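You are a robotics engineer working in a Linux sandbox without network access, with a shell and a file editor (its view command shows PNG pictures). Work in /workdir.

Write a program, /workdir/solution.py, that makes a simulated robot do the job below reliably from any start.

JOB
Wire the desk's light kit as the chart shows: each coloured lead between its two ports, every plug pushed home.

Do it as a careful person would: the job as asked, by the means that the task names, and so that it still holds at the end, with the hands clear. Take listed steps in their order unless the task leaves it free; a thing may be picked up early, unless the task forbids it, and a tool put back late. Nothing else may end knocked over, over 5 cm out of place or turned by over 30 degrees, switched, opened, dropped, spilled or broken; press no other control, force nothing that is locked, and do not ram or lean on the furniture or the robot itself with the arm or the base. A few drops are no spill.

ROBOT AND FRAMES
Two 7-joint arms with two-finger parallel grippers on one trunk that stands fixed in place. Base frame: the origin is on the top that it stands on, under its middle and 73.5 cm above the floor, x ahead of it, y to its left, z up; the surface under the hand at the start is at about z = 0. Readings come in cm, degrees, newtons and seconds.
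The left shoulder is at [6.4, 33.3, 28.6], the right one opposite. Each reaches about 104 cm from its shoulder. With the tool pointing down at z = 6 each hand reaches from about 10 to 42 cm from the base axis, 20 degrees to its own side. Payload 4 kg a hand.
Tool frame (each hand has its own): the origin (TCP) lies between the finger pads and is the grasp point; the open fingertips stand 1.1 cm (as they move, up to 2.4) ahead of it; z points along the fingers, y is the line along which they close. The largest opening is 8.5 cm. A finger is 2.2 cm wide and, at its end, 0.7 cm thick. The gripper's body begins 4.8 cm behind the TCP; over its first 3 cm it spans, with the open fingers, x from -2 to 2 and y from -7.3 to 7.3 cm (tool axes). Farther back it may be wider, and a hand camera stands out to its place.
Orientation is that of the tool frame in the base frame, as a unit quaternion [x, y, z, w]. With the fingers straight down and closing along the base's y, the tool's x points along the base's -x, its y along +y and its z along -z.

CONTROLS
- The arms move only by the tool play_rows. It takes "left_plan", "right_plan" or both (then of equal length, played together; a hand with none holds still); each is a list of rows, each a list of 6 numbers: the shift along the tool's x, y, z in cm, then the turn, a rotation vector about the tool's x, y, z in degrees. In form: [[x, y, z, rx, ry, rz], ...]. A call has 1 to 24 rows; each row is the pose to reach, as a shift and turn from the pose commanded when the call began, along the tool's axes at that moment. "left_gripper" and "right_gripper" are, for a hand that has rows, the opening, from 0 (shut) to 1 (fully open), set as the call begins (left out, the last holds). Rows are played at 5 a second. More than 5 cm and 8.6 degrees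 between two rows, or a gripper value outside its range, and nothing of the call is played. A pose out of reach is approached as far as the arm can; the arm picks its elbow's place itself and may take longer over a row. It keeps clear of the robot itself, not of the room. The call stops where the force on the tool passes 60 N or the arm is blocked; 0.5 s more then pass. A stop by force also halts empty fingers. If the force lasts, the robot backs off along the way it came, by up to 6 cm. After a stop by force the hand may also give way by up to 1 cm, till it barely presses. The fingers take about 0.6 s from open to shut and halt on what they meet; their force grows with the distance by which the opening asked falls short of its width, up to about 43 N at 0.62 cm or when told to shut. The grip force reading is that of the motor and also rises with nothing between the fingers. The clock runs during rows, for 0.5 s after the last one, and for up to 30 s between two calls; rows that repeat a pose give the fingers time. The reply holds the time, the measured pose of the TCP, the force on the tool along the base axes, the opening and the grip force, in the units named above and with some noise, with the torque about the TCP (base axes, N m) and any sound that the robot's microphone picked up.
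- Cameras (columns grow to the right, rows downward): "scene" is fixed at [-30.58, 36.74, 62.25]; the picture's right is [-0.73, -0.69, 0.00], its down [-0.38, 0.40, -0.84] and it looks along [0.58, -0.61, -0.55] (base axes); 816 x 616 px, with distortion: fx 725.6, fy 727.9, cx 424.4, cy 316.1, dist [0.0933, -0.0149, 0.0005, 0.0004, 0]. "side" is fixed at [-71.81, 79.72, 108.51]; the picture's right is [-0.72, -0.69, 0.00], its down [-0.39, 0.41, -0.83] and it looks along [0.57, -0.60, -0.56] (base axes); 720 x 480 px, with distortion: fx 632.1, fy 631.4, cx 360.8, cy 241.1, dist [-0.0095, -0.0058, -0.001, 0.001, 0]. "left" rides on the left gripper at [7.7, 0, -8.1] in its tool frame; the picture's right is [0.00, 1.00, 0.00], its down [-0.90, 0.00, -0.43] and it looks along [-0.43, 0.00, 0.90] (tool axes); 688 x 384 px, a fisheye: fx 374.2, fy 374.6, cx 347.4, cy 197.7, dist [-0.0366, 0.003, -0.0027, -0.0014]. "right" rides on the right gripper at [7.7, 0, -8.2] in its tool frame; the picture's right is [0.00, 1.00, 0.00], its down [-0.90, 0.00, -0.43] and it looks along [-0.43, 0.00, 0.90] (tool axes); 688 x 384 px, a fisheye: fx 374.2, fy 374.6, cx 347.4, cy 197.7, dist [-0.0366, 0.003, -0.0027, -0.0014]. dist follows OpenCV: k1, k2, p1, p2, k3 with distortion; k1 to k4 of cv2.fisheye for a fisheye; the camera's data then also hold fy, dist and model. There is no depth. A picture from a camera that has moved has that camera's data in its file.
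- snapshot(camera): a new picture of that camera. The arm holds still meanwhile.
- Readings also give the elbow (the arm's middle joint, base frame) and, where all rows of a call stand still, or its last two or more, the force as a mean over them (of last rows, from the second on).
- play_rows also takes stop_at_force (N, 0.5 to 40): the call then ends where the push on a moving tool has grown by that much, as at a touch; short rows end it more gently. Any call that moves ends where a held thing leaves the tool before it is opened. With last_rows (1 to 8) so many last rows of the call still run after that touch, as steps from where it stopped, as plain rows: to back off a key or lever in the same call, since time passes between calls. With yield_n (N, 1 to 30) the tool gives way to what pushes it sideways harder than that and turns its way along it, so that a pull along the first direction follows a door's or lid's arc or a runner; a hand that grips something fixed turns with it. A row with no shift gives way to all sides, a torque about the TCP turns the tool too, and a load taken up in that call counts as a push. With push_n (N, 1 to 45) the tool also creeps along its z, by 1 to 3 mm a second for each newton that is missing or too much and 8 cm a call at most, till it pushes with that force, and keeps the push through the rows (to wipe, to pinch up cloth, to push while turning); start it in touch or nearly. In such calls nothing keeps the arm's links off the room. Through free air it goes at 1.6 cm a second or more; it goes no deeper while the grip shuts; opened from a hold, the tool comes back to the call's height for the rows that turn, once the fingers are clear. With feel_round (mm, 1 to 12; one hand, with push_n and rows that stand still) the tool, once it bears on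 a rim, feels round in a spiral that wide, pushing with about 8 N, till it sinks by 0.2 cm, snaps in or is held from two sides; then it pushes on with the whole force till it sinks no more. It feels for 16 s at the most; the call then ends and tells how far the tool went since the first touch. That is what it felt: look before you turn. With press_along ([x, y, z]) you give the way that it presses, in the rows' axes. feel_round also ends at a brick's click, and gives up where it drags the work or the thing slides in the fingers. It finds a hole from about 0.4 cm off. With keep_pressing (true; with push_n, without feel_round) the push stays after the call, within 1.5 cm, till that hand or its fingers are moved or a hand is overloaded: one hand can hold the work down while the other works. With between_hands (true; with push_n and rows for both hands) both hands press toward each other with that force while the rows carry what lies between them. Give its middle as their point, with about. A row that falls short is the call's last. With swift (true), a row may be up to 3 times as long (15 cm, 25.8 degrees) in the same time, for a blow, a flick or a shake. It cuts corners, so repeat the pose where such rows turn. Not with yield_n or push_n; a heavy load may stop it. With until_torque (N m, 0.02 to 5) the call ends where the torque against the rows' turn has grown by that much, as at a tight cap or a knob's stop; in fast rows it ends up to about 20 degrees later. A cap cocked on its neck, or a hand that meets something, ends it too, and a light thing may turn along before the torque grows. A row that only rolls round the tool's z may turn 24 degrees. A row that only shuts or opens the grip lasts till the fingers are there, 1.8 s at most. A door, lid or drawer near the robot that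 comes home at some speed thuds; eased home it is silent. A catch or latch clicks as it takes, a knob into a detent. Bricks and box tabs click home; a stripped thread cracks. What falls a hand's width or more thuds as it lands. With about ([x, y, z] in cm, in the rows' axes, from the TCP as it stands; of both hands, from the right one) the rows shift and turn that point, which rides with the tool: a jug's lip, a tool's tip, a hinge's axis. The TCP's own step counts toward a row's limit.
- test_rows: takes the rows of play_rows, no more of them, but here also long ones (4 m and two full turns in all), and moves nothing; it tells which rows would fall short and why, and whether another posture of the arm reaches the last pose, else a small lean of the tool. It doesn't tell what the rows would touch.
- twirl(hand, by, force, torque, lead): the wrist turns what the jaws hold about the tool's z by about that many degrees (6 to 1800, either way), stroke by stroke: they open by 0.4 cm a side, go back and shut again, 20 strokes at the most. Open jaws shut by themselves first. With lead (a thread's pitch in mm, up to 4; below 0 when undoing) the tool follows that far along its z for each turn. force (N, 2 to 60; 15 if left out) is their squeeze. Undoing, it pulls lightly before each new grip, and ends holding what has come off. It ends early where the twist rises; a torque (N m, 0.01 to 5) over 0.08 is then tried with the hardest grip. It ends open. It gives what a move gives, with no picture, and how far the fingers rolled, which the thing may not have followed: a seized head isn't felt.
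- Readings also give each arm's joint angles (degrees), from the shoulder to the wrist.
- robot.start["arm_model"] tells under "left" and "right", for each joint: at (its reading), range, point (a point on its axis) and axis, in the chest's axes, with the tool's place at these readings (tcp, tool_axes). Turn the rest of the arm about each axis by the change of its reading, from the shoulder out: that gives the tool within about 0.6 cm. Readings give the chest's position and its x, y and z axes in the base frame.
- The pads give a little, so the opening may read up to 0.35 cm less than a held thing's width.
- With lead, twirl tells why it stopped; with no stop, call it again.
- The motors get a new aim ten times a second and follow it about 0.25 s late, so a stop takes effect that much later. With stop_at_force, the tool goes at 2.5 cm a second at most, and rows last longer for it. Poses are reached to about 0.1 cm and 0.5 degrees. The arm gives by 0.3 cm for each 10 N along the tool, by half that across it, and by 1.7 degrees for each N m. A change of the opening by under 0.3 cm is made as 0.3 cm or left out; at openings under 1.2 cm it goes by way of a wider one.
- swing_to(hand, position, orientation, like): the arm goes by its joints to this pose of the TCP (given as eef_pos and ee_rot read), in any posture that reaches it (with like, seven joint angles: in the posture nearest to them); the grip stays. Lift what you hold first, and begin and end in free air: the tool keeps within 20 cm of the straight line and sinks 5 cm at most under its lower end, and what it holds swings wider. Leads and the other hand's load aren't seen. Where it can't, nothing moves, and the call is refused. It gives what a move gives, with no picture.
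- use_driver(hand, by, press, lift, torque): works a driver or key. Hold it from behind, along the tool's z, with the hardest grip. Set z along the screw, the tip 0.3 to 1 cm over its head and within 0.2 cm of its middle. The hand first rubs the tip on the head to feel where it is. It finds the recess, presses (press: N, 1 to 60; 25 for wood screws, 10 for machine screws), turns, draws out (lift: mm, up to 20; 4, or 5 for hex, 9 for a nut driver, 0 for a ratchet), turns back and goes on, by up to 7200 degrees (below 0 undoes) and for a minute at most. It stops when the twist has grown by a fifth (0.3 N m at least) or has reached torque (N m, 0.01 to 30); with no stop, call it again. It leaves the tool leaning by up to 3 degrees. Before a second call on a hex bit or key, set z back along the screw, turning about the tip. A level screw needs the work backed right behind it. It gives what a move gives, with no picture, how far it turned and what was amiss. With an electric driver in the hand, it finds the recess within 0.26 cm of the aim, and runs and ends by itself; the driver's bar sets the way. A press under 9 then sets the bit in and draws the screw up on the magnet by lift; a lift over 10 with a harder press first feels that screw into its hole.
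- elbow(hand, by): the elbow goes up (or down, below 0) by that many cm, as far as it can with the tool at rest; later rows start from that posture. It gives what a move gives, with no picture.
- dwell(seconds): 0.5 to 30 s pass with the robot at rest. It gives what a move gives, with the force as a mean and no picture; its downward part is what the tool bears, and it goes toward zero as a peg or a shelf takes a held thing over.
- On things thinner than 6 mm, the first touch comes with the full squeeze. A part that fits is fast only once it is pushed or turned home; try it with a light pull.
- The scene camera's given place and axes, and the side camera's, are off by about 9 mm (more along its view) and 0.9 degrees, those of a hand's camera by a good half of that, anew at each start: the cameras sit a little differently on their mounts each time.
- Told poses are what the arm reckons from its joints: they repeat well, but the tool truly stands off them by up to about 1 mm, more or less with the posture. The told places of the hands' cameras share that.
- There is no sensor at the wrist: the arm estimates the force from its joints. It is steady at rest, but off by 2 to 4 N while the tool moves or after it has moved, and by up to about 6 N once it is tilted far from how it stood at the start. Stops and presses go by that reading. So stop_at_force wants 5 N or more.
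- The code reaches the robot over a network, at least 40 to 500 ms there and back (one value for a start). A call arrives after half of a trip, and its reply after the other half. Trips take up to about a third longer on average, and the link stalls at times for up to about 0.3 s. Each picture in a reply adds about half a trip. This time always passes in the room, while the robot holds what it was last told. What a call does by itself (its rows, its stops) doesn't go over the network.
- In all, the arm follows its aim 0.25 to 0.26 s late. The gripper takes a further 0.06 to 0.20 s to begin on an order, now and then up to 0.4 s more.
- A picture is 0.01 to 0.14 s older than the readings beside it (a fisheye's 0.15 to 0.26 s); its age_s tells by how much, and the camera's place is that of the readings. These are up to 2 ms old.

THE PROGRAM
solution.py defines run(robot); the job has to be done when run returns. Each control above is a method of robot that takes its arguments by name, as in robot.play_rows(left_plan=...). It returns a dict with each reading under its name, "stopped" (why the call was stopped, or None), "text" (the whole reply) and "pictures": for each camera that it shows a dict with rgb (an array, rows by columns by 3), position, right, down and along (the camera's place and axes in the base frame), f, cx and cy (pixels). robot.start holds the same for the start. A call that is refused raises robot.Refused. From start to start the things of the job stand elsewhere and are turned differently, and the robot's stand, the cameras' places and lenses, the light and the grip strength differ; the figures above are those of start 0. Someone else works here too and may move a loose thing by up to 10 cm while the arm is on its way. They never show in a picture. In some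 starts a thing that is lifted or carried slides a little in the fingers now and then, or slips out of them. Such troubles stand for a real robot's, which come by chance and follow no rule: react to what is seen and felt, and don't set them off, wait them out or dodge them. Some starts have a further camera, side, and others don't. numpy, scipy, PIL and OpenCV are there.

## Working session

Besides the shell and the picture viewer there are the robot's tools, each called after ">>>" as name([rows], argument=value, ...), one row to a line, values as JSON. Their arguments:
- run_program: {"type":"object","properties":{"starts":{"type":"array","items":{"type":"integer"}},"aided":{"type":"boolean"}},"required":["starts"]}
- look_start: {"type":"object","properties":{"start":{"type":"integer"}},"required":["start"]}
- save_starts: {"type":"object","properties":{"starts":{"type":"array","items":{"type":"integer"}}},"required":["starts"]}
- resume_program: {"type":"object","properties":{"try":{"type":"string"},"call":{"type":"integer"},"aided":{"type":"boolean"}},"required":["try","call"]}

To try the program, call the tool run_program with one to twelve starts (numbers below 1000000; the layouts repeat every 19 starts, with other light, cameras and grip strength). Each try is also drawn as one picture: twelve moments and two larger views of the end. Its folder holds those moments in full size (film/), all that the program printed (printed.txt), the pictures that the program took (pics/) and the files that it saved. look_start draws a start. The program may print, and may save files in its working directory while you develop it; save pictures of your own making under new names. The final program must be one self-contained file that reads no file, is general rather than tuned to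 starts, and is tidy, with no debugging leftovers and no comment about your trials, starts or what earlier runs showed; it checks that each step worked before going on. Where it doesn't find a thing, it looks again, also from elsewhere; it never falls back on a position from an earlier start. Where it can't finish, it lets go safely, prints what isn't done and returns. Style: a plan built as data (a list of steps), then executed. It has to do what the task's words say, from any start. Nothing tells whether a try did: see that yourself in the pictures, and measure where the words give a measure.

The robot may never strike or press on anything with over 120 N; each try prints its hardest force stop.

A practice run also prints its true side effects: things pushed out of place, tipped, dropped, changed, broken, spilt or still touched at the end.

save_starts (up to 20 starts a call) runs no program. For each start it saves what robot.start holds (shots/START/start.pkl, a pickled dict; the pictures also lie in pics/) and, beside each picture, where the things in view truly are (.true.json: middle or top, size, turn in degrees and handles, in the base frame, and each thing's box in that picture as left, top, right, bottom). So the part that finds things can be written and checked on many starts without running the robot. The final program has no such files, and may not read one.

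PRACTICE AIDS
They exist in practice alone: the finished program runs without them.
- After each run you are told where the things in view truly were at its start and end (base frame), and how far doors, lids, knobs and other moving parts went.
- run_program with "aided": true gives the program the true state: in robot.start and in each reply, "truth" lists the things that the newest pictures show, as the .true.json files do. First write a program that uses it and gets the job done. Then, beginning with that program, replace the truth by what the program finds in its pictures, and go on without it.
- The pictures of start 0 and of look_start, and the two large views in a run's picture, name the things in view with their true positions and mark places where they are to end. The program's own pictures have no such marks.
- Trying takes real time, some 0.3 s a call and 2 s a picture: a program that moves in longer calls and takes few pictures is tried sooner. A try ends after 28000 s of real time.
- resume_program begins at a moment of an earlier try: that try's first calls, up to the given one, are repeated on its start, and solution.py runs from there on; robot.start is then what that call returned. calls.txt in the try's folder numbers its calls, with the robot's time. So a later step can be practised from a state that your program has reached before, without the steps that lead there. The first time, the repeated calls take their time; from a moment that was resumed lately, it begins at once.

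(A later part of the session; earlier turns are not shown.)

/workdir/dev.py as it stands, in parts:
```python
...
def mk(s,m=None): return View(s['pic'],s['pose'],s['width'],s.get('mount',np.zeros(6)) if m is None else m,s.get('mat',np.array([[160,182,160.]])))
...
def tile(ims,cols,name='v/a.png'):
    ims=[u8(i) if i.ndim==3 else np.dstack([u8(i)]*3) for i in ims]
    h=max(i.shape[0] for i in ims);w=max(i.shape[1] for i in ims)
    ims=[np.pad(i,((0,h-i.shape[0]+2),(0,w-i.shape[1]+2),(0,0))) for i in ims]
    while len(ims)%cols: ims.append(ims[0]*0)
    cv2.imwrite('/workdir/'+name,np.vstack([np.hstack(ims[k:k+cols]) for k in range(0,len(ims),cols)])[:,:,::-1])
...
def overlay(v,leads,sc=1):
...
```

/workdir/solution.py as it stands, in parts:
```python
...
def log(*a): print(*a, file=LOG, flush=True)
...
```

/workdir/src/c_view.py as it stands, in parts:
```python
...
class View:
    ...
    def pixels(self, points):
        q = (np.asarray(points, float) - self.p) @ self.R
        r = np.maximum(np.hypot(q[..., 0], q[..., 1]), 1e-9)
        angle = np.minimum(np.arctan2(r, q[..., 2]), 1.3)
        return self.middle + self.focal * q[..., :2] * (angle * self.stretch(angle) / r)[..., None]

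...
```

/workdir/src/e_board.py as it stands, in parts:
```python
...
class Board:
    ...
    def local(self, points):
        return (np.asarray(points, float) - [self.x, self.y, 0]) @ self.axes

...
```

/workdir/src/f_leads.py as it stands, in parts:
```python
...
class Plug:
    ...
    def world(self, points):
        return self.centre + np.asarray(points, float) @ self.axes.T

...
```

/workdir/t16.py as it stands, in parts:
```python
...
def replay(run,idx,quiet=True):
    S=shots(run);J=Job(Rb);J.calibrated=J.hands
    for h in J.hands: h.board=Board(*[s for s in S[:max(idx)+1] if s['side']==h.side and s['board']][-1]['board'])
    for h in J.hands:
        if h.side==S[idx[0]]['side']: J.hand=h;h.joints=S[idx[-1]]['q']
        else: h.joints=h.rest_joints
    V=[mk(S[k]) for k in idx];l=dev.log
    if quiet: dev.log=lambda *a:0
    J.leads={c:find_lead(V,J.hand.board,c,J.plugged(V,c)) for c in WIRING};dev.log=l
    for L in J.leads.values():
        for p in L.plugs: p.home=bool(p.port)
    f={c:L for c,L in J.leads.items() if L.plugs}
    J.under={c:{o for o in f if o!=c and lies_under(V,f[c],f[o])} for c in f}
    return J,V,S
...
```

```bash
cd /workdir && cp old/solution_017.py solution.py && python - <<'EOF'
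s=open('t16.py').read()
s=s.replace("    V=[mk(S[k]) for k in idx];l=dev.log\n","""    V=[mk(S[k]) for k in idx];l=dev.log
    import re
    txt=open(f'runs/{run}/log.txt').read();txt=txt[txt.index(f'SHOT {idx[-1]} '):];txt=txt[:txt.index('  under')]
    J.clicked={m[0] for m in re.findall(r'port ([A-Z0-9 ]+?) (-?\\d+\\.\\d+) (\\S+) True',txt)}
""")
open('t16.py','w').write(s)
EOF
cat > sv.py <<'EOF'
import sys,re
# list surveys with following carry
L=open(f'/workdir/runs/{sys.argv[1]}/log.txt').read().splitlines();cur=[];n=0
for l in L:
    t=l.strip()
    m=re.match(r'SHOT (\d+) survey',t)
    if m: cur.append(m[1])
    elif t.startswith('CARRY'):
        print(','.join(cur),' '.join(t.split()[1:9])[:70]);cur=[];n+=1
        if n>=int(sys.argv[2]): break
    elif t.startswith('SETBACK'): print('      ',t)
EOF
python sv.py 018_start12 12; python sv.py 018_start17 15; python sv.py 018_start18 23
```

```text
13,14 blue STRIP right [ 25.16 -58.42 0.7 ]
17,18 blue None left [ 28.58 -34.37 0.7 ]
20,21 blue DIMMER B left [ 25.08 -33.24 0.7
24,25 yellow SPOT right [ 20.98 -56.72 0.7 ]
       SETBACK bring it slipped out of the fingers
27,28 yellow DIMMER A left [ 18.32 -29.08 0.7
31,32 yellow None left [ 27.2 -45.5 0.7] -32
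34,35 yellow SPOT left [ 25.78 -30.45 0.7 ]
38,39 yellow DIMMER A left [ 20.96 -32.72 0.7
       SETBACK bring it slipped out of the fingers
41,42 yellow None left [ 25.97 -34.98 0.7 ]
       SETBACK take_aim the cord is not where it was
44,45 yellow None left [ 25.94 -35.01 0.7 ]
       SETBACK take_aim the cord is not where it was
47,48 black None left [ 27.81 -25.36 0.6 ]
50,51,52,53,54 black POWER USB left [ 24.53 -22.52 0.6
13,14 blue STRIP left [ 26.07 -39.23 0.7 ]
17,18 blue DIMMER B left [ 25.75 -14.7 0.7
21,22 yellow DIMMER A left [17.4 -4.6 0.7] 66
25,26 yellow SPOT left [ 15.5 -26.47 0.7 ]
       SETBACK bring it slipped out of the fingers
28,29 yellow SPOT left [ 15.54 -25.69 0.7 ]
33,34 black None left [29.46 18.1 0.6 ] 73
36,37 black PAD left [26.97 14.66 0.6 ] 53
40,41 black POWER USB left [23.4 -2.22 0.6 ]
44,45 red None right [21.47 23.33 0.7 ] 89
47,48 red POWER 12 V right [15.39 20.26 0.7
51,52 red None right [30.86 -0.01 0.7 ] -62
54,55 red POWER 12 V right [30.71 1.35 3.7
58,59 red None right [30.79 -0.07 0.7 ] -57
61,62,63,64,65 red None right [21.8 22.35 0.7 ] 104
       SETBACK take_aim the cord is not where it was
67,68,69,70,71 red None left [21.77 22.36 0.7 ] 105
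13,14 blue STRIP right [ 26.06 -47.62 0.7 ]
       SETBACK bring it slipped out of the fingers
16,17 blue STRIP right [ 24.79 -46.57 0.7 ]
20,21 blue DIMMER B left [ 27.66 -23.36 0.7
25,26 yellow DIMMER A left [ 22.22 -20.53 0.7
       SETBACK bring it slipped out of the fingers
28,29 yellow DIMMER A left [ 22.26 -20.32 0.7
32,33 yellow None left [ 17.25 -37.15 0.7 ]
35,36 yellow SPOT left [ 11.18 -21.86 0.7 ]
       SETBACK bring it slipped out of the fingers
38,39,40,41,42 black None left [ 30.15 -15.64 0.6 ]
44,45,46,47,48 yellow None left [ 6.46 -14.35 0.7 ]
       SETBACK take_aim the cord is not where it was
50,51,52,53,54 yellow None left [ 6.52 -14.22 0.7 ]
       SETBACK take_aim the cord is not where it was
56,57,58,59,60 black POWER USB left [ 23.88 -15.06 0.6
       SETBACK bring the lead is caught, or the arm can't go on
62,63,64,65,66 black POWER USB left [ 24.19 -15.05 0.6
       SETBACK bring the lead is caught, or the arm can't go on
68,69,70,71,72 black POWER USB left [ 24.37 -14.88 0.6
       SETBACK bring it slipped out of the fingers
74,75,76,77,78 black POWER USB left [ 25.42 -15.99 0.6
81,82,83,84,85 yellow SPOT left [ 24.54 -13.91 0.7 ]
88,89,90,91,92 red DIMMER IN left [ 15.25 -16.09 0.7
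95,96,97,98,99 red None left [17.37 0.1 0.7 ] 97
101,102,103,104,105 black PAD left [23.77 9.75 0.6 ] 51
108,109,110,111,112 red POWER 12 V left [15.4 -4.19 0.7
115,116,117,118,119 yellow None left [ 5.37 -39.18 0.7 ]
       SETBACK bring the lead is caught, or the arm can't go on
121,122,123,124,125 yellow SPOT left [ 30.38 -32.02 3.7 ]
128,129,130,131,132 yellow None left [ 10.48 -46.49 0.7 ]
       SETBACK take_aim the cord is not where it was
134,135,136,137,138 yellow None left [ 10.47 -46.49 0.7 ]
```

```bash
cd /workdir && cat > t35.py <<'EOF'
from t16 import *
# overlays of several states: run:idx ...
ims=[]
for arg in sys.argv[1:]:
    run,idx=arg.split(':');show=None
    if '/' in idx: idx,show=idx.split('/')
    idx=list(map(int,idx.split(',')))
    J,V,S=replay(run,idx)
    print(arg,J.under)
    for L in J.leads.values(): print('  ',L.colour,[(p.centre.round(1).tolist(),round(p.yaw),round(p.quality,2),p.port) for p in L.plugs])
    print('   truth',[(t['name'][:3],t['centre'],round((t['yaw']+270)%360-180),t['tilt']) for t in S[idx[-1]]['truth'] or [] if 'plug' in t['name'] and abs(t['centre'][2]-3.7)>0.25])
    for k in ([int(c) for c in show] if show else range(2)):
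        v=V[k];c=v.pixels(J.hand.board.world([-8,float(np.clip(J.hand.board.local(v.p)[1],-8,14)),0]))
        im=overlay(v,J.leads.values(),2);x=int(np.clip(c[0]*2-350,0,1376-700));y=int(np.clip(c[1]*2-230,0,768-480))
        ims.append(im[y:y+480,x:x+700])
tile(ims,2)
EOF
python t35.py 018_start12:38,39 018_start12:41,42 018_start17:51,52
```

```text
018_start12:38,39 {'black': set(), 'red': set(), 'yellow': set(), 'blue': {'yellow'}}
   black [([27.8, -25.4, 0.6], -71, np.float32(0.94), None), ([27.7, -0.7, 0.6], 72, np.float32(0.93), None)]
   red [([23.3, 1.3, 0.7], 63, np.float32(0.99), None), ([19.0, -22.9, 0.7], -83, np.float32(0.98), None)]
   yellow [([31.0, -41.9, 3.7], 0, np.float32(0.97), 'SPOT'), ([21.0, -32.7, 0.7], 65, np.float32(0.98), None)]
   blue [([31.0, -35.3, 3.7], -1, np.float32(0.93), 'DIMMER B'), ([31.1, -48.0, 3.7], -1, np.float32(0.93), 'STRIP')]
   truth [('bla', [27.8, -1.0, 0.6], 73, 90), ('bla', [27.8, -25.4, 0.6], -72, 90), ('red', [23.4, 1.0, 0.7], 63, 90), ('red', [19.1, -23.0, 0.7], -83, 90), ('yel', [21.0, -32.8, 0.7], 65, 90)]
018_start12:41,42 {'black': set(), 'red': set(), 'yellow': set(), 'blue': {'yellow'}}
   black [([27.8, -25.4, 0.6], -72, np.float32(0.96), None), ([27.7, -0.7, 0.6], 72, np.float32(0.93), None)]
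   red [([23.4, 1.3, 0.7], 63, np.float32(0.99), None), ([19.1, -22.9, 0.7], -83, np.float32(0.98), None)]
   yellow [([31.0, -41.9, 3.7], 0, np.float32(0.97), 'SPOT'), ([26.0, -35.0, 0.7], 15, np.float32(0.98), None)]
   blue [([31.1, -35.3, 3.7], -1, np.float32(0.95), 'DIMMER B'), ([31.1, -48.0, 3.7], -1, np.float32(0.96), 'STRIP')]
   truth [('bla', [27.8, -1.0, 0.6], 73, 90), ('bla', [27.8, -25.4, 0.6], -72, 90), ('red', [23.4, 1.0, 0.7], 63, 90), ('red', [19.1, -23.0, 0.7], -83, 90), ('yel', [25.9, -35.1, 0.8], 17, 90)]
018_start17:51,52 {'black': {'red'}, 'red': set(), 'yellow': set(), 'blue': {'yellow'}}
   black [([31.3, 16.1, 3.7], 0, np.float32(0.77), 'PAD'), ([31.2, 7.3, 3.7], 0, np.float32(0.9), 'POWER USB')]
   red [([30.9, 1.3, 3.7], 0, np.float32(0.77), 'POWER 12 V'), ([30.9, -0.0, 0.7], -62, np.float32(0.77), None)]
   yellow [([31.0, -10.9, 3.7], 0, np.float32(0.97), 'DIMMER A'), ([31.0, -22.0, 3.7], 0, np.float32(0.97), 'SPOT')]
   blue [([31.1, -15.4, 3.7], 0, np.float32(0.99), 'DIMMER B'), ([31.1, -28.1, 3.7], 0, np.float32(0.98), 'STRIP')]
   truth [('red', [30.9, -0.2, 0.8], 117, 96)]
```

View /workdir/v/a.png

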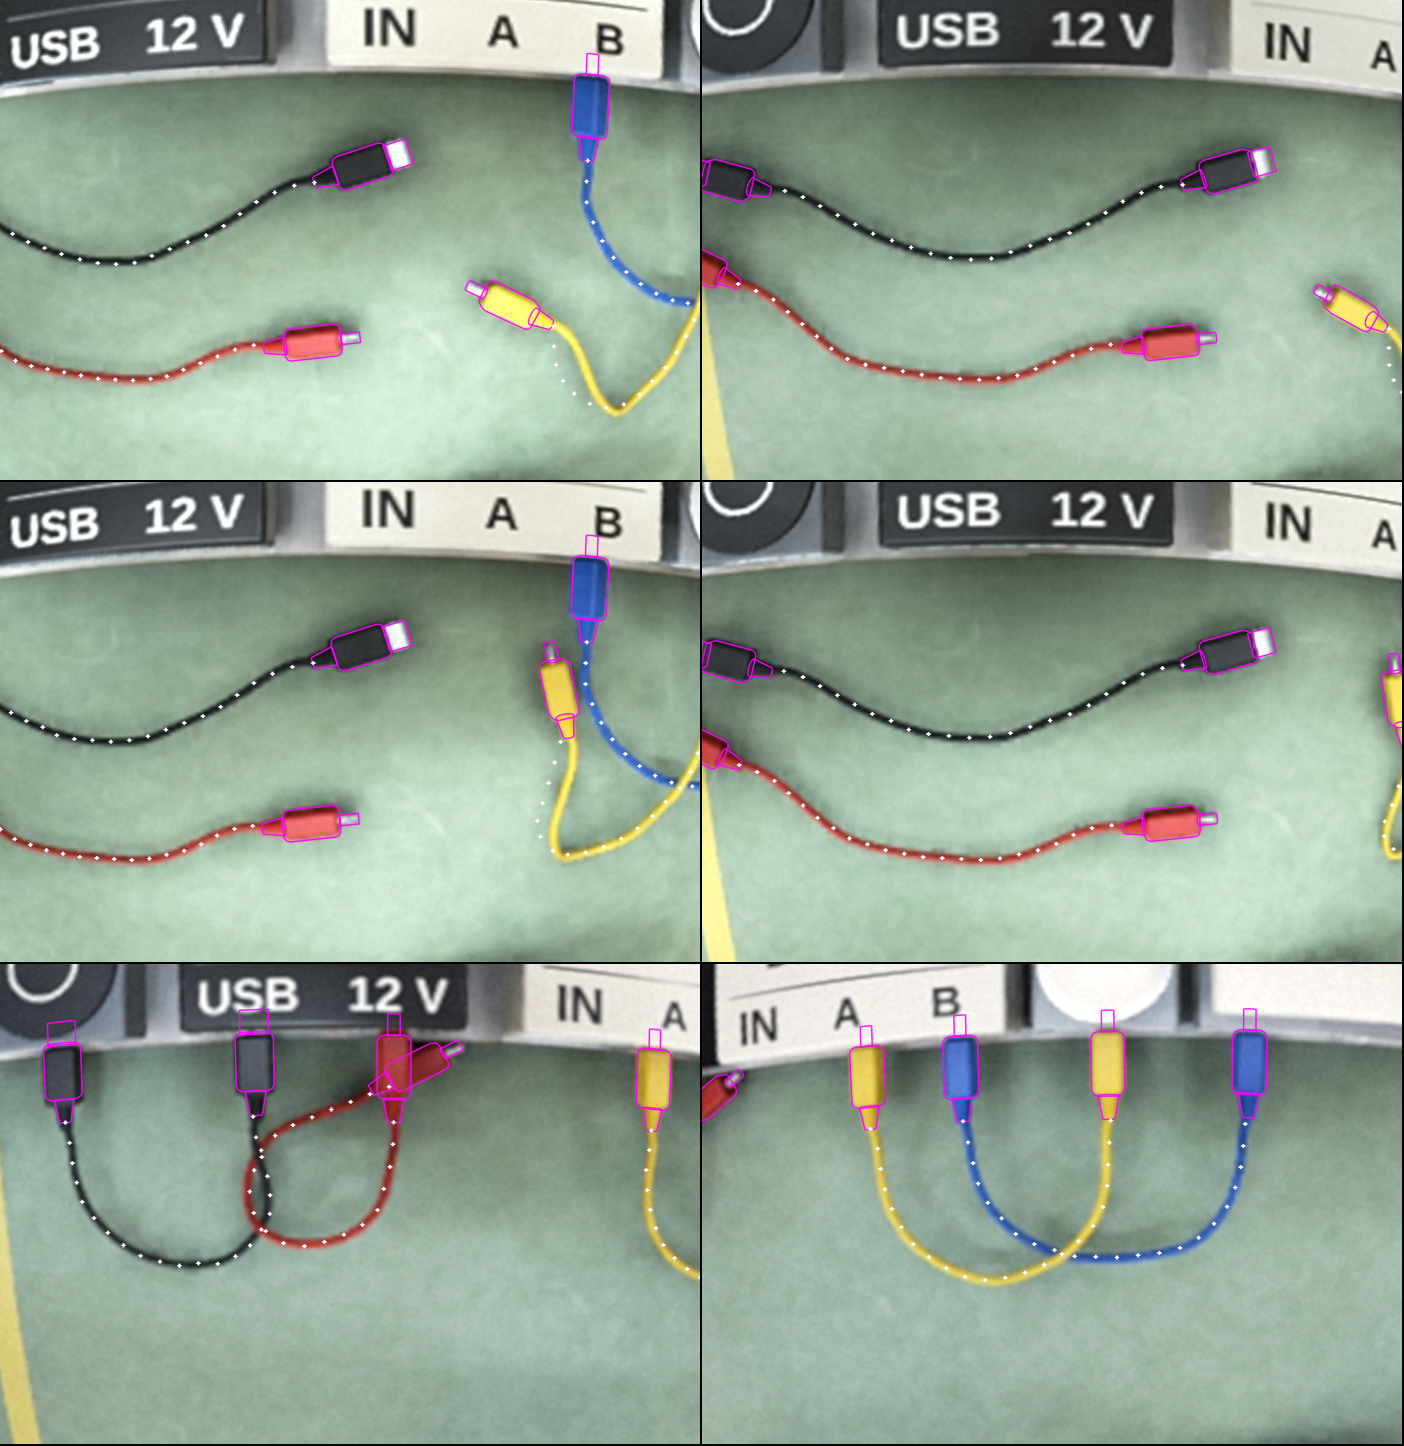

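```bash
cd /workdir && python t35.py 018_start17:13,14/0 018_start17:44,45/0 018_start17:47,48/0 018_start17:58,59/0 018_start17:61,62,63,64,65/02 018_start12:31,32/0 018_start12:34,35/0 | grep -v "black\|blue \["; awk '/CARRY yellow None left \[ 27.2/,/CARRY yellow DIMMER A/' runs/018_start12/log.txt | grep -v "cand\|port \|rank" | cut -c1-230
```

```text
   red [([30.7, 0.4, 0.7], -52, np.float32(0.98), None), ([22.1, 23.0, 0.7], 94, np.float32(0.98), None)]
   yellow [([14.5, -28.9, 0.7], -81, np.float32(0.98), None), ([17.4, -4.6, 0.7], 66, np.float32(0.98), None)]
   truth [('bla', [29.4, 18.0, 0.6], 74, 90), ('bla', [29.0, -6.1, 0.6], -68, 90), ('red', [22.0, 23.1, 0.7], 93, 90), ('red', [30.6, 0.4, 0.7], -52, 89), ('yel', [17.3, -4.5, 0.7], 66, 90), ('yel', [14.4, -28.7, 0.7], -80, 90), ('blu', [26.4, -14.7, 0.7], 72, 90), ('blu', [25.9, -39.1, 0.7], -74, 90)]
   red [([29.5, 0.5, 0.7], -53, np.float32(0.98), None), ([21.5, 23.3, 0.7], 89, np.float32(0.98), None)]
   yellow [([31.1, -11.1, 3.7], 0, np.float32(0.97), 'DIMMER A'), ([31.1, -22.1, 3.7], 0, np.float32(0.96), 'SPOT')]
   truth [('red', [21.4, 23.4, 0.7], 88, 90), ('red', [29.4, 0.6, 0.7], -53, 90)]
   red [([30.9, -0.0, 0.7], -61, np.float32(0.99), None), ([15.4, 20.3, 0.7], 109, np.float32(0.98), None)]
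   yellow [([31.0, -10.9, 3.7], 0, np.float32(0.97), 'DIMMER A'), ([31.0, -22.0, 3.7], 0, np.float32(0.98), 'SPOT')]
   truth [('red', [15.4, 20.1, 0.7], 108, 90), ('red', [30.9, -0.2, 0.7], -61, 90)]
   red [([30.8, 1.3, 3.7], 0, np.float32(0.77), 'POWER 12 V'), ([30.8, -0.1, 0.7], -57, np.float32(0.76), None)]
   yellow [([31.0, -11.0, 3.7], 0, np.float32(0.97), 'DIMMER A'), ([30.9, -22.0, 3.7], 0, np.float32(0.97), 'SPOT')]
   truth [('red', [30.8, -0.2, 0.7], 121, 90)]
   red [([30.8, 1.3, 3.7], -1, np.float32(0.73), 'POWER 12 V'), ([21.8, 22.3, 0.7], 104, np.float32(0.1), None)]
   yellow [([31.0, -10.9, 3.7], 0, np.float32(0.94), 'DIMMER A'), ([31.0, -21.9, 3.7], 0, np.float32(0.94), 'SPOT')]
   truth [('red', [30.8, 0.1, 0.8], 120, 91)]
   red [([23.4, 1.3, 0.7], 63, np.float32(0.99), None), ([19.1, -22.9, 0.7], -84, np.float32(0.98), None)]
   yellow [([30.9, -30.9, 3.7], 0, np.float32(0.95), 'DIMMER A'), ([27.2, -45.5, 0.7], -31, np.float32(0.97), None)]
   truth [('bla', [27.8, -1.0, 0.6], 73, 90), ('bla', [27.8, -25.4, 0.6], -73, 90), ('red', [23.4, 1.0, 0.7], 63, 90), ('red', [19.1, -23.0, 0.7], -83, 90), ('yel', [27.2, -45.5, 1.0], -40, 75)]
   red [([23.4, 1.3, 0.7], 63, np.float32(0.99), None), ([19.1, -22.9, 0.7], -82, np.float32(0.93), None)]
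   yellow [([25.8, -30.5, 0.7], -57, np.float32(0.98), None), ([26.1, -20.9, 0.7], -24, np.float32(0.91), None)]
   truth [('bla', [27.8, -1.0, 0.6], 73, 90), ('bla', [27.8, -25.4, 0.6], -73, 90), ('red', [23.4, 1.0, 0.7], 63, 90), ('red', [19.1, -23.0, 0.7], -83, 90), ('yel', [26.1, -21.1, 1.2], -23, 90), ('yel', [25.8, -30.6, 0.8], -57, 86)]
CARRY yellow None left [ 27.2 -45.5   0.7] -32 grasp [ 21.16 -33.22   3.42] [ 0.  0. -1.] REV goal [ 23.38 -26.45   3.57] [ 21.16 -33.22   2.5 ] 9.3 1.7 0.0 [  78.   61.    3.   38.   -2.   80. -128.]
OUTCOME (array([ 26.43, -42.2 ,   0.7 ]), -19, np.float64(1.393659152423325), np.float64(1.2898534781384992)) 18 True 0.8
 step use left 393
 step approach left 393
      play left 3 1.7 [ 24.49 -25.    27.21] [ 24.49 -25.02  27.21] F [1.8, 0.9, 0.9] w 1.66 None  400.6
      swing left [ 21.16 -33.22  12.42] [-0.03 -0.   -0.05] [  78.   61.    3.   38.   -2.   80. -128.] [  78.   61.    5.   38.   -4.   80. -127.] None 404.1
 step take_aim left 404
    SHOT 33 take_aim [('bla', [27.8, -1.0, 0.6], 73, 90), ('bla', [27.8, -25.4, 0.6], -73, 90), ('red', [23.4, 1.0, 0.7], 63, 90), ('red', [19.1, -23.0, 0.7], -83, 90), ('yel', [31.0, -31.0, 3.7], 0, 90), ('yel', [27.2, -45.5, 1.0
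    aim cord 1.1102230246251565e-15
 step pinch left 404
      play left 2 None [ 21.16 -33.22   9.42] [ 21.15 -33.18   9.44] F [1.7, 0.5, 1.0] w 1.66 None  405.3
      play left 17 None [ 21.16 -33.22   3.42] [ 21.14 -33.19   3.44] F [1.7, 0.4, 0.9] w 1.66 None  409.2
      play left 3 0 [ 21.16 -33.22   3.42] [ 21.16 -33.2    3.45] F [2.7, 0.3, 1.2] w 0.22 None  410.8
 step bring left 411
      play left 20 None [ 23.38 -26.45   4.37] [ 23.52 -26.53   4.42] F [2.9, -2.0, -0.2] w 0.22 None  415.4
 step set_down left 415
      play left 3 None [ 23.38 -26.45   3.57] [ 23.48 -26.58   3.72] F [2.1, -1.5, 1.0] w 0.22 None  416.6
 step let_go left 417
      play left 3 1.7 [ 23.38 -26.45   3.57] [ 23.37 -26.44   3.54] F [1.4, 0.7, -1.0] w 1.78 None  417.9
      play left 4 None [ 23.38 -26.45   8.57] [ 23.56 -26.56   8.34] F [5.2, -3.1, -5.3] w 1.85 None  419.3
      play left 1 None [ 23.38 -26.45  12.  ] [ 23.44 -26.49  12.06] F [2.0, 0.9, 0.1] w 1.78 pop  420.2
      play left 3 None [ 23.9  -21.71  16.  ] [ 23.91 -21.69  16.  ] F [1.0, -0.2, 0.3] w 1.78 None  421.5
 step survey left 422
      swing left [ 24.49 -25.    27.21] [-0.01  0.    0.04] [ 70.  44. -12.  49.  13.  87. -79.] [ 70.  43. -11.  49.  12.  86. -79.] None 425.3
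      play left 3 8.5 [ 24.49 -25.    27.21] [ 24.47 -25.    27.22] F [1.4, 1.4, 0.1] w 8.51 None  427.2
    SHOT 34 survey [('bla', [27.8, -1.0, 0.6], 73, 90), ('bla', [27.8, -25.4, 0.6], -73, 90), ('red', [23.4, 1.0, 0.7], 63, 90), ('red', [19.1, -23.0, 0.7], -83, 90), ('yel', [26.1, -21.1, 1.2], -23, 90), ('yel', [25.8, -30.6, 0.8
      swing left [ 24.51 -15.97  27.21] [-0.01 -0.03  0.05] [ 64.  31. -14.  73.  12.  76. -79.] [ 65.  30. -12.  73.  11.  76. -78.] None 429.2
    SHOT 35 survey [('bla', [27.8, -1.0, 0.6], 73, 90), ('bla', [27.8, -25.4, 0.6], -73, 90), ('red', [23.4, 1.0, 0.7], 63, 90), ('red', [19.1, -23.0, 0.7], -83, 90), ('yel', [26.1, -21.1, 1.2], -23, 90), ('yel', [25.8, -30.6, 0.8
  under {'black': {'yellow'}, 'red': {'yellow'}, 'yellow': set(), 'blue': set()}
 step decide left 429
CARRY yellow SPOT left [ 25.78 -30.45   0.7 ] -57 grasp [ 25.55 -30.09   2.54] [ 0.04 -0.06 -1.  ] REV goal [ 30.54 -41.4    5.45] None 1.9 2.8 -18 [ 68.  55. -13.  56.  13.  66. -23.]
 step use left 429
 step approach left 429
      play left 3 2.8 [ 24.51 -15.97  27.21] [ 24.47 -15.99  27.21] F [1.7, -1.6, 0.6] w 2.89 None  435.8
      swing left [ 25.21 -29.56  11.52] [-0.04 -0.06 -0.07] [ 68.  55. -13.  56.  13.  66. -23.] [ 68.  55. -14.  56.  14.  66. -24.] None 439.3
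 step take_aim left 439
    SHOT 36 take_aim [('bla', [27.8, -1.0, 0.6], 73, 90), ('bla', [27.8, -25.4, 0.6], -73, 90), ('red', [23.4, 1.0, 0.7], 63, 90), ('red', [19.1, -23.0, 0.7], -83, 90), ('yel', [26.1, -21.1, 1.2], -23, 90), ('yel', [25.8, -30.6, 0
    aim [-0.   -0.09  0.  ] -0.0 0.97
    tilt -3.2 [-0.02  0.04 -0.09] 0.97
 step pinch left 439
      play left 2 None [ 25.32 -29.83   8.53] [ 25.34 -29.82   8.48] F [1.5, 0.8, 0.2] w 2.89 None  440.8
      play left 16 None [ 25.55 -30.18   2.54] [ 25.56 -30.22   2.54] F [0.5, 0.1, 2.7] w 2.89 None  444.6
      play left 3 0 [ 25.55 -30.18   2.54] [ 25.56 -30.22   2.53] F [0.6, 0.2, 2.7] w 1.37 None  446.2
 step bring left 446
      play left 24 None [ 26.19 -35.32   8.1 ] [ 26.15 -35.28   8.11] F [1.9, 1.2, 0.8] w 1.37 None  451.6
      play left 14 None [ 26.94 -41.4    8.05] [ 26.91 -41.38   8.05] F [1.4, 2.0, 1.0] w 1.37 None  454.9
 step push_home left 455
    SHOT 37 line_up [('bla', [27.8, -1.0, 0.6], 73, 90), ('bla', [27.8, -25.4, 0.6], -72, 90), ('red', [23.4, 1.0, 0.7], 63, 90), ('red', [19.1, -23.0, 0.7], -83, 90), ('yel', [20.5, -32.0, 0.9], 54, 90), ('yel', [27.3, -42.0, 6.4
    held [-0.05  0.   -0.04] [0. 0. 0.] 0.9 believed [ 27.3  -41.95   6.31]
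      play left 8 None [ 29.04 -41.39   5.48] [ 29.03 -41.34   5.51] F [0.4, -0.2, 0.8] w 1.37 None  457.4
      play left 13 None [ 31.84 -41.39   5.48] [ 30.13 -41.38   5.55] F [1.8, 0.6, 0.5] w 1.37 None stopped in row 11 (left hand): the force on the tool changed by as much as was asked; the commanded pose now lies on the row's lin
    touch 0.51 [-0.51  0.01  0.07]
      play left 14 None [ 31.94 -41.38   5.55] [ 30.24 -41.4    5.57] F [-13.8, 8.1, 6.2] w 1.37 None  463.5
    pushed 0.4 [-0.4  -0.01  0.09] False
      play left 6 None [ 32.54 -41.38   5.55] [ 30.67 -41.4    5.53] F [-16.8, 9.6, 5.3] w 1.37 snap  465.3
    pushed -0.03 [ 0.03 -0.01  0.05] True
      play left 1 None [ 30.67 -41.38   5.55] [ 30.63 -41.39   5.48] F [1.4, -2.1, -0.1] w 1.37 None  466.0
 step let_go left 466
      play left 3 2.8 [ 30.67 -41.38   5.55] [ 30.49 -41.32   5.48] F [1.3, -0.2, 0.9] w 2.85 None  467.6
      play left 4 None [ 30.32 -39.84  10.29] [ 30.17 -39.84  10.27] F [1.3, 0.4, 1.2] w 2.85 None  469.0
      play left 1 None [ 30.32 -39.84  12.  ] [ 30.18 -39.81  11.9 ] F [1.5, -0.5, 1.1] w 2.85 None  469.8
      play left 6 None [ 30.24 -21.06  16.  ] [ 30.07 -20.98  15.95] F [1.4, -0.2, -0.2] w 2.85 None  471.6
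 step survey left 472
      swing left [ 24.49 -25.    27.21] [ 0.04  0.03 -0.02] [ 76.  43.   4.  50.   2.  86. -73.] [ 75.  43.   2.  50.   3.  86. -74.] None 474.9
      play left 3 8.5 [ 24.49 -25.    27.21] [ 24.53 -24.96  27.17] F [1.4, 1.3, 0.2] w 8.51 None  476.6
    SHOT 38 survey [('bla', [27.8, -1.0, 0.6], 73, 90), ('bla', [27.8, -25.4, 0.6], -72, 90), ('red', [23.4, 1.0, 0.7], 63, 90), ('red', [19.1, -23.0, 0.7], -83, 90), ('yel', [21.0, -32.8, 0.7], 65, 90), ('yel', [31.0, -42.0, 3.8]
      swing left [ 24.51 -15.97  27.21] [ 0.01 -0.01 -0.02] [ 64.  31. -14.  73.  12.  76. -79.] [ 64.  31. -13.  73.  12.  76. -78.] None 478.6
    SHOT 39 survey [('bla', [27.8, -1.0, 0.6], 73, 90), ('bla', [27.8, -25.4, 0.6], -72, 90), ('red', [23.4, 1.0, 0.7], 63, 90), ('red', [19.1, -23.0, 0.7], -83, 90), ('yel', [21.0, -32.8, 0.7], 65, 90), ('yel', [31.0, -42.0, 3.8]
  under {'black': set(), 'red': set(), 'yellow': set(), 'blue': {'yellow'}}
 step decide left 479
CARRY yellow DIMMER A left [ 20.96 -32.72   0.7 ] 66 grasp [ 20.86 -32.94   2.54] [-0.03 -0.06 -1.  ] REV goal [ 30.74 -30.97   5.54] None 0.8 2.8 0 [  82.   57.   16.   50.  -17.   71. -134.]
```

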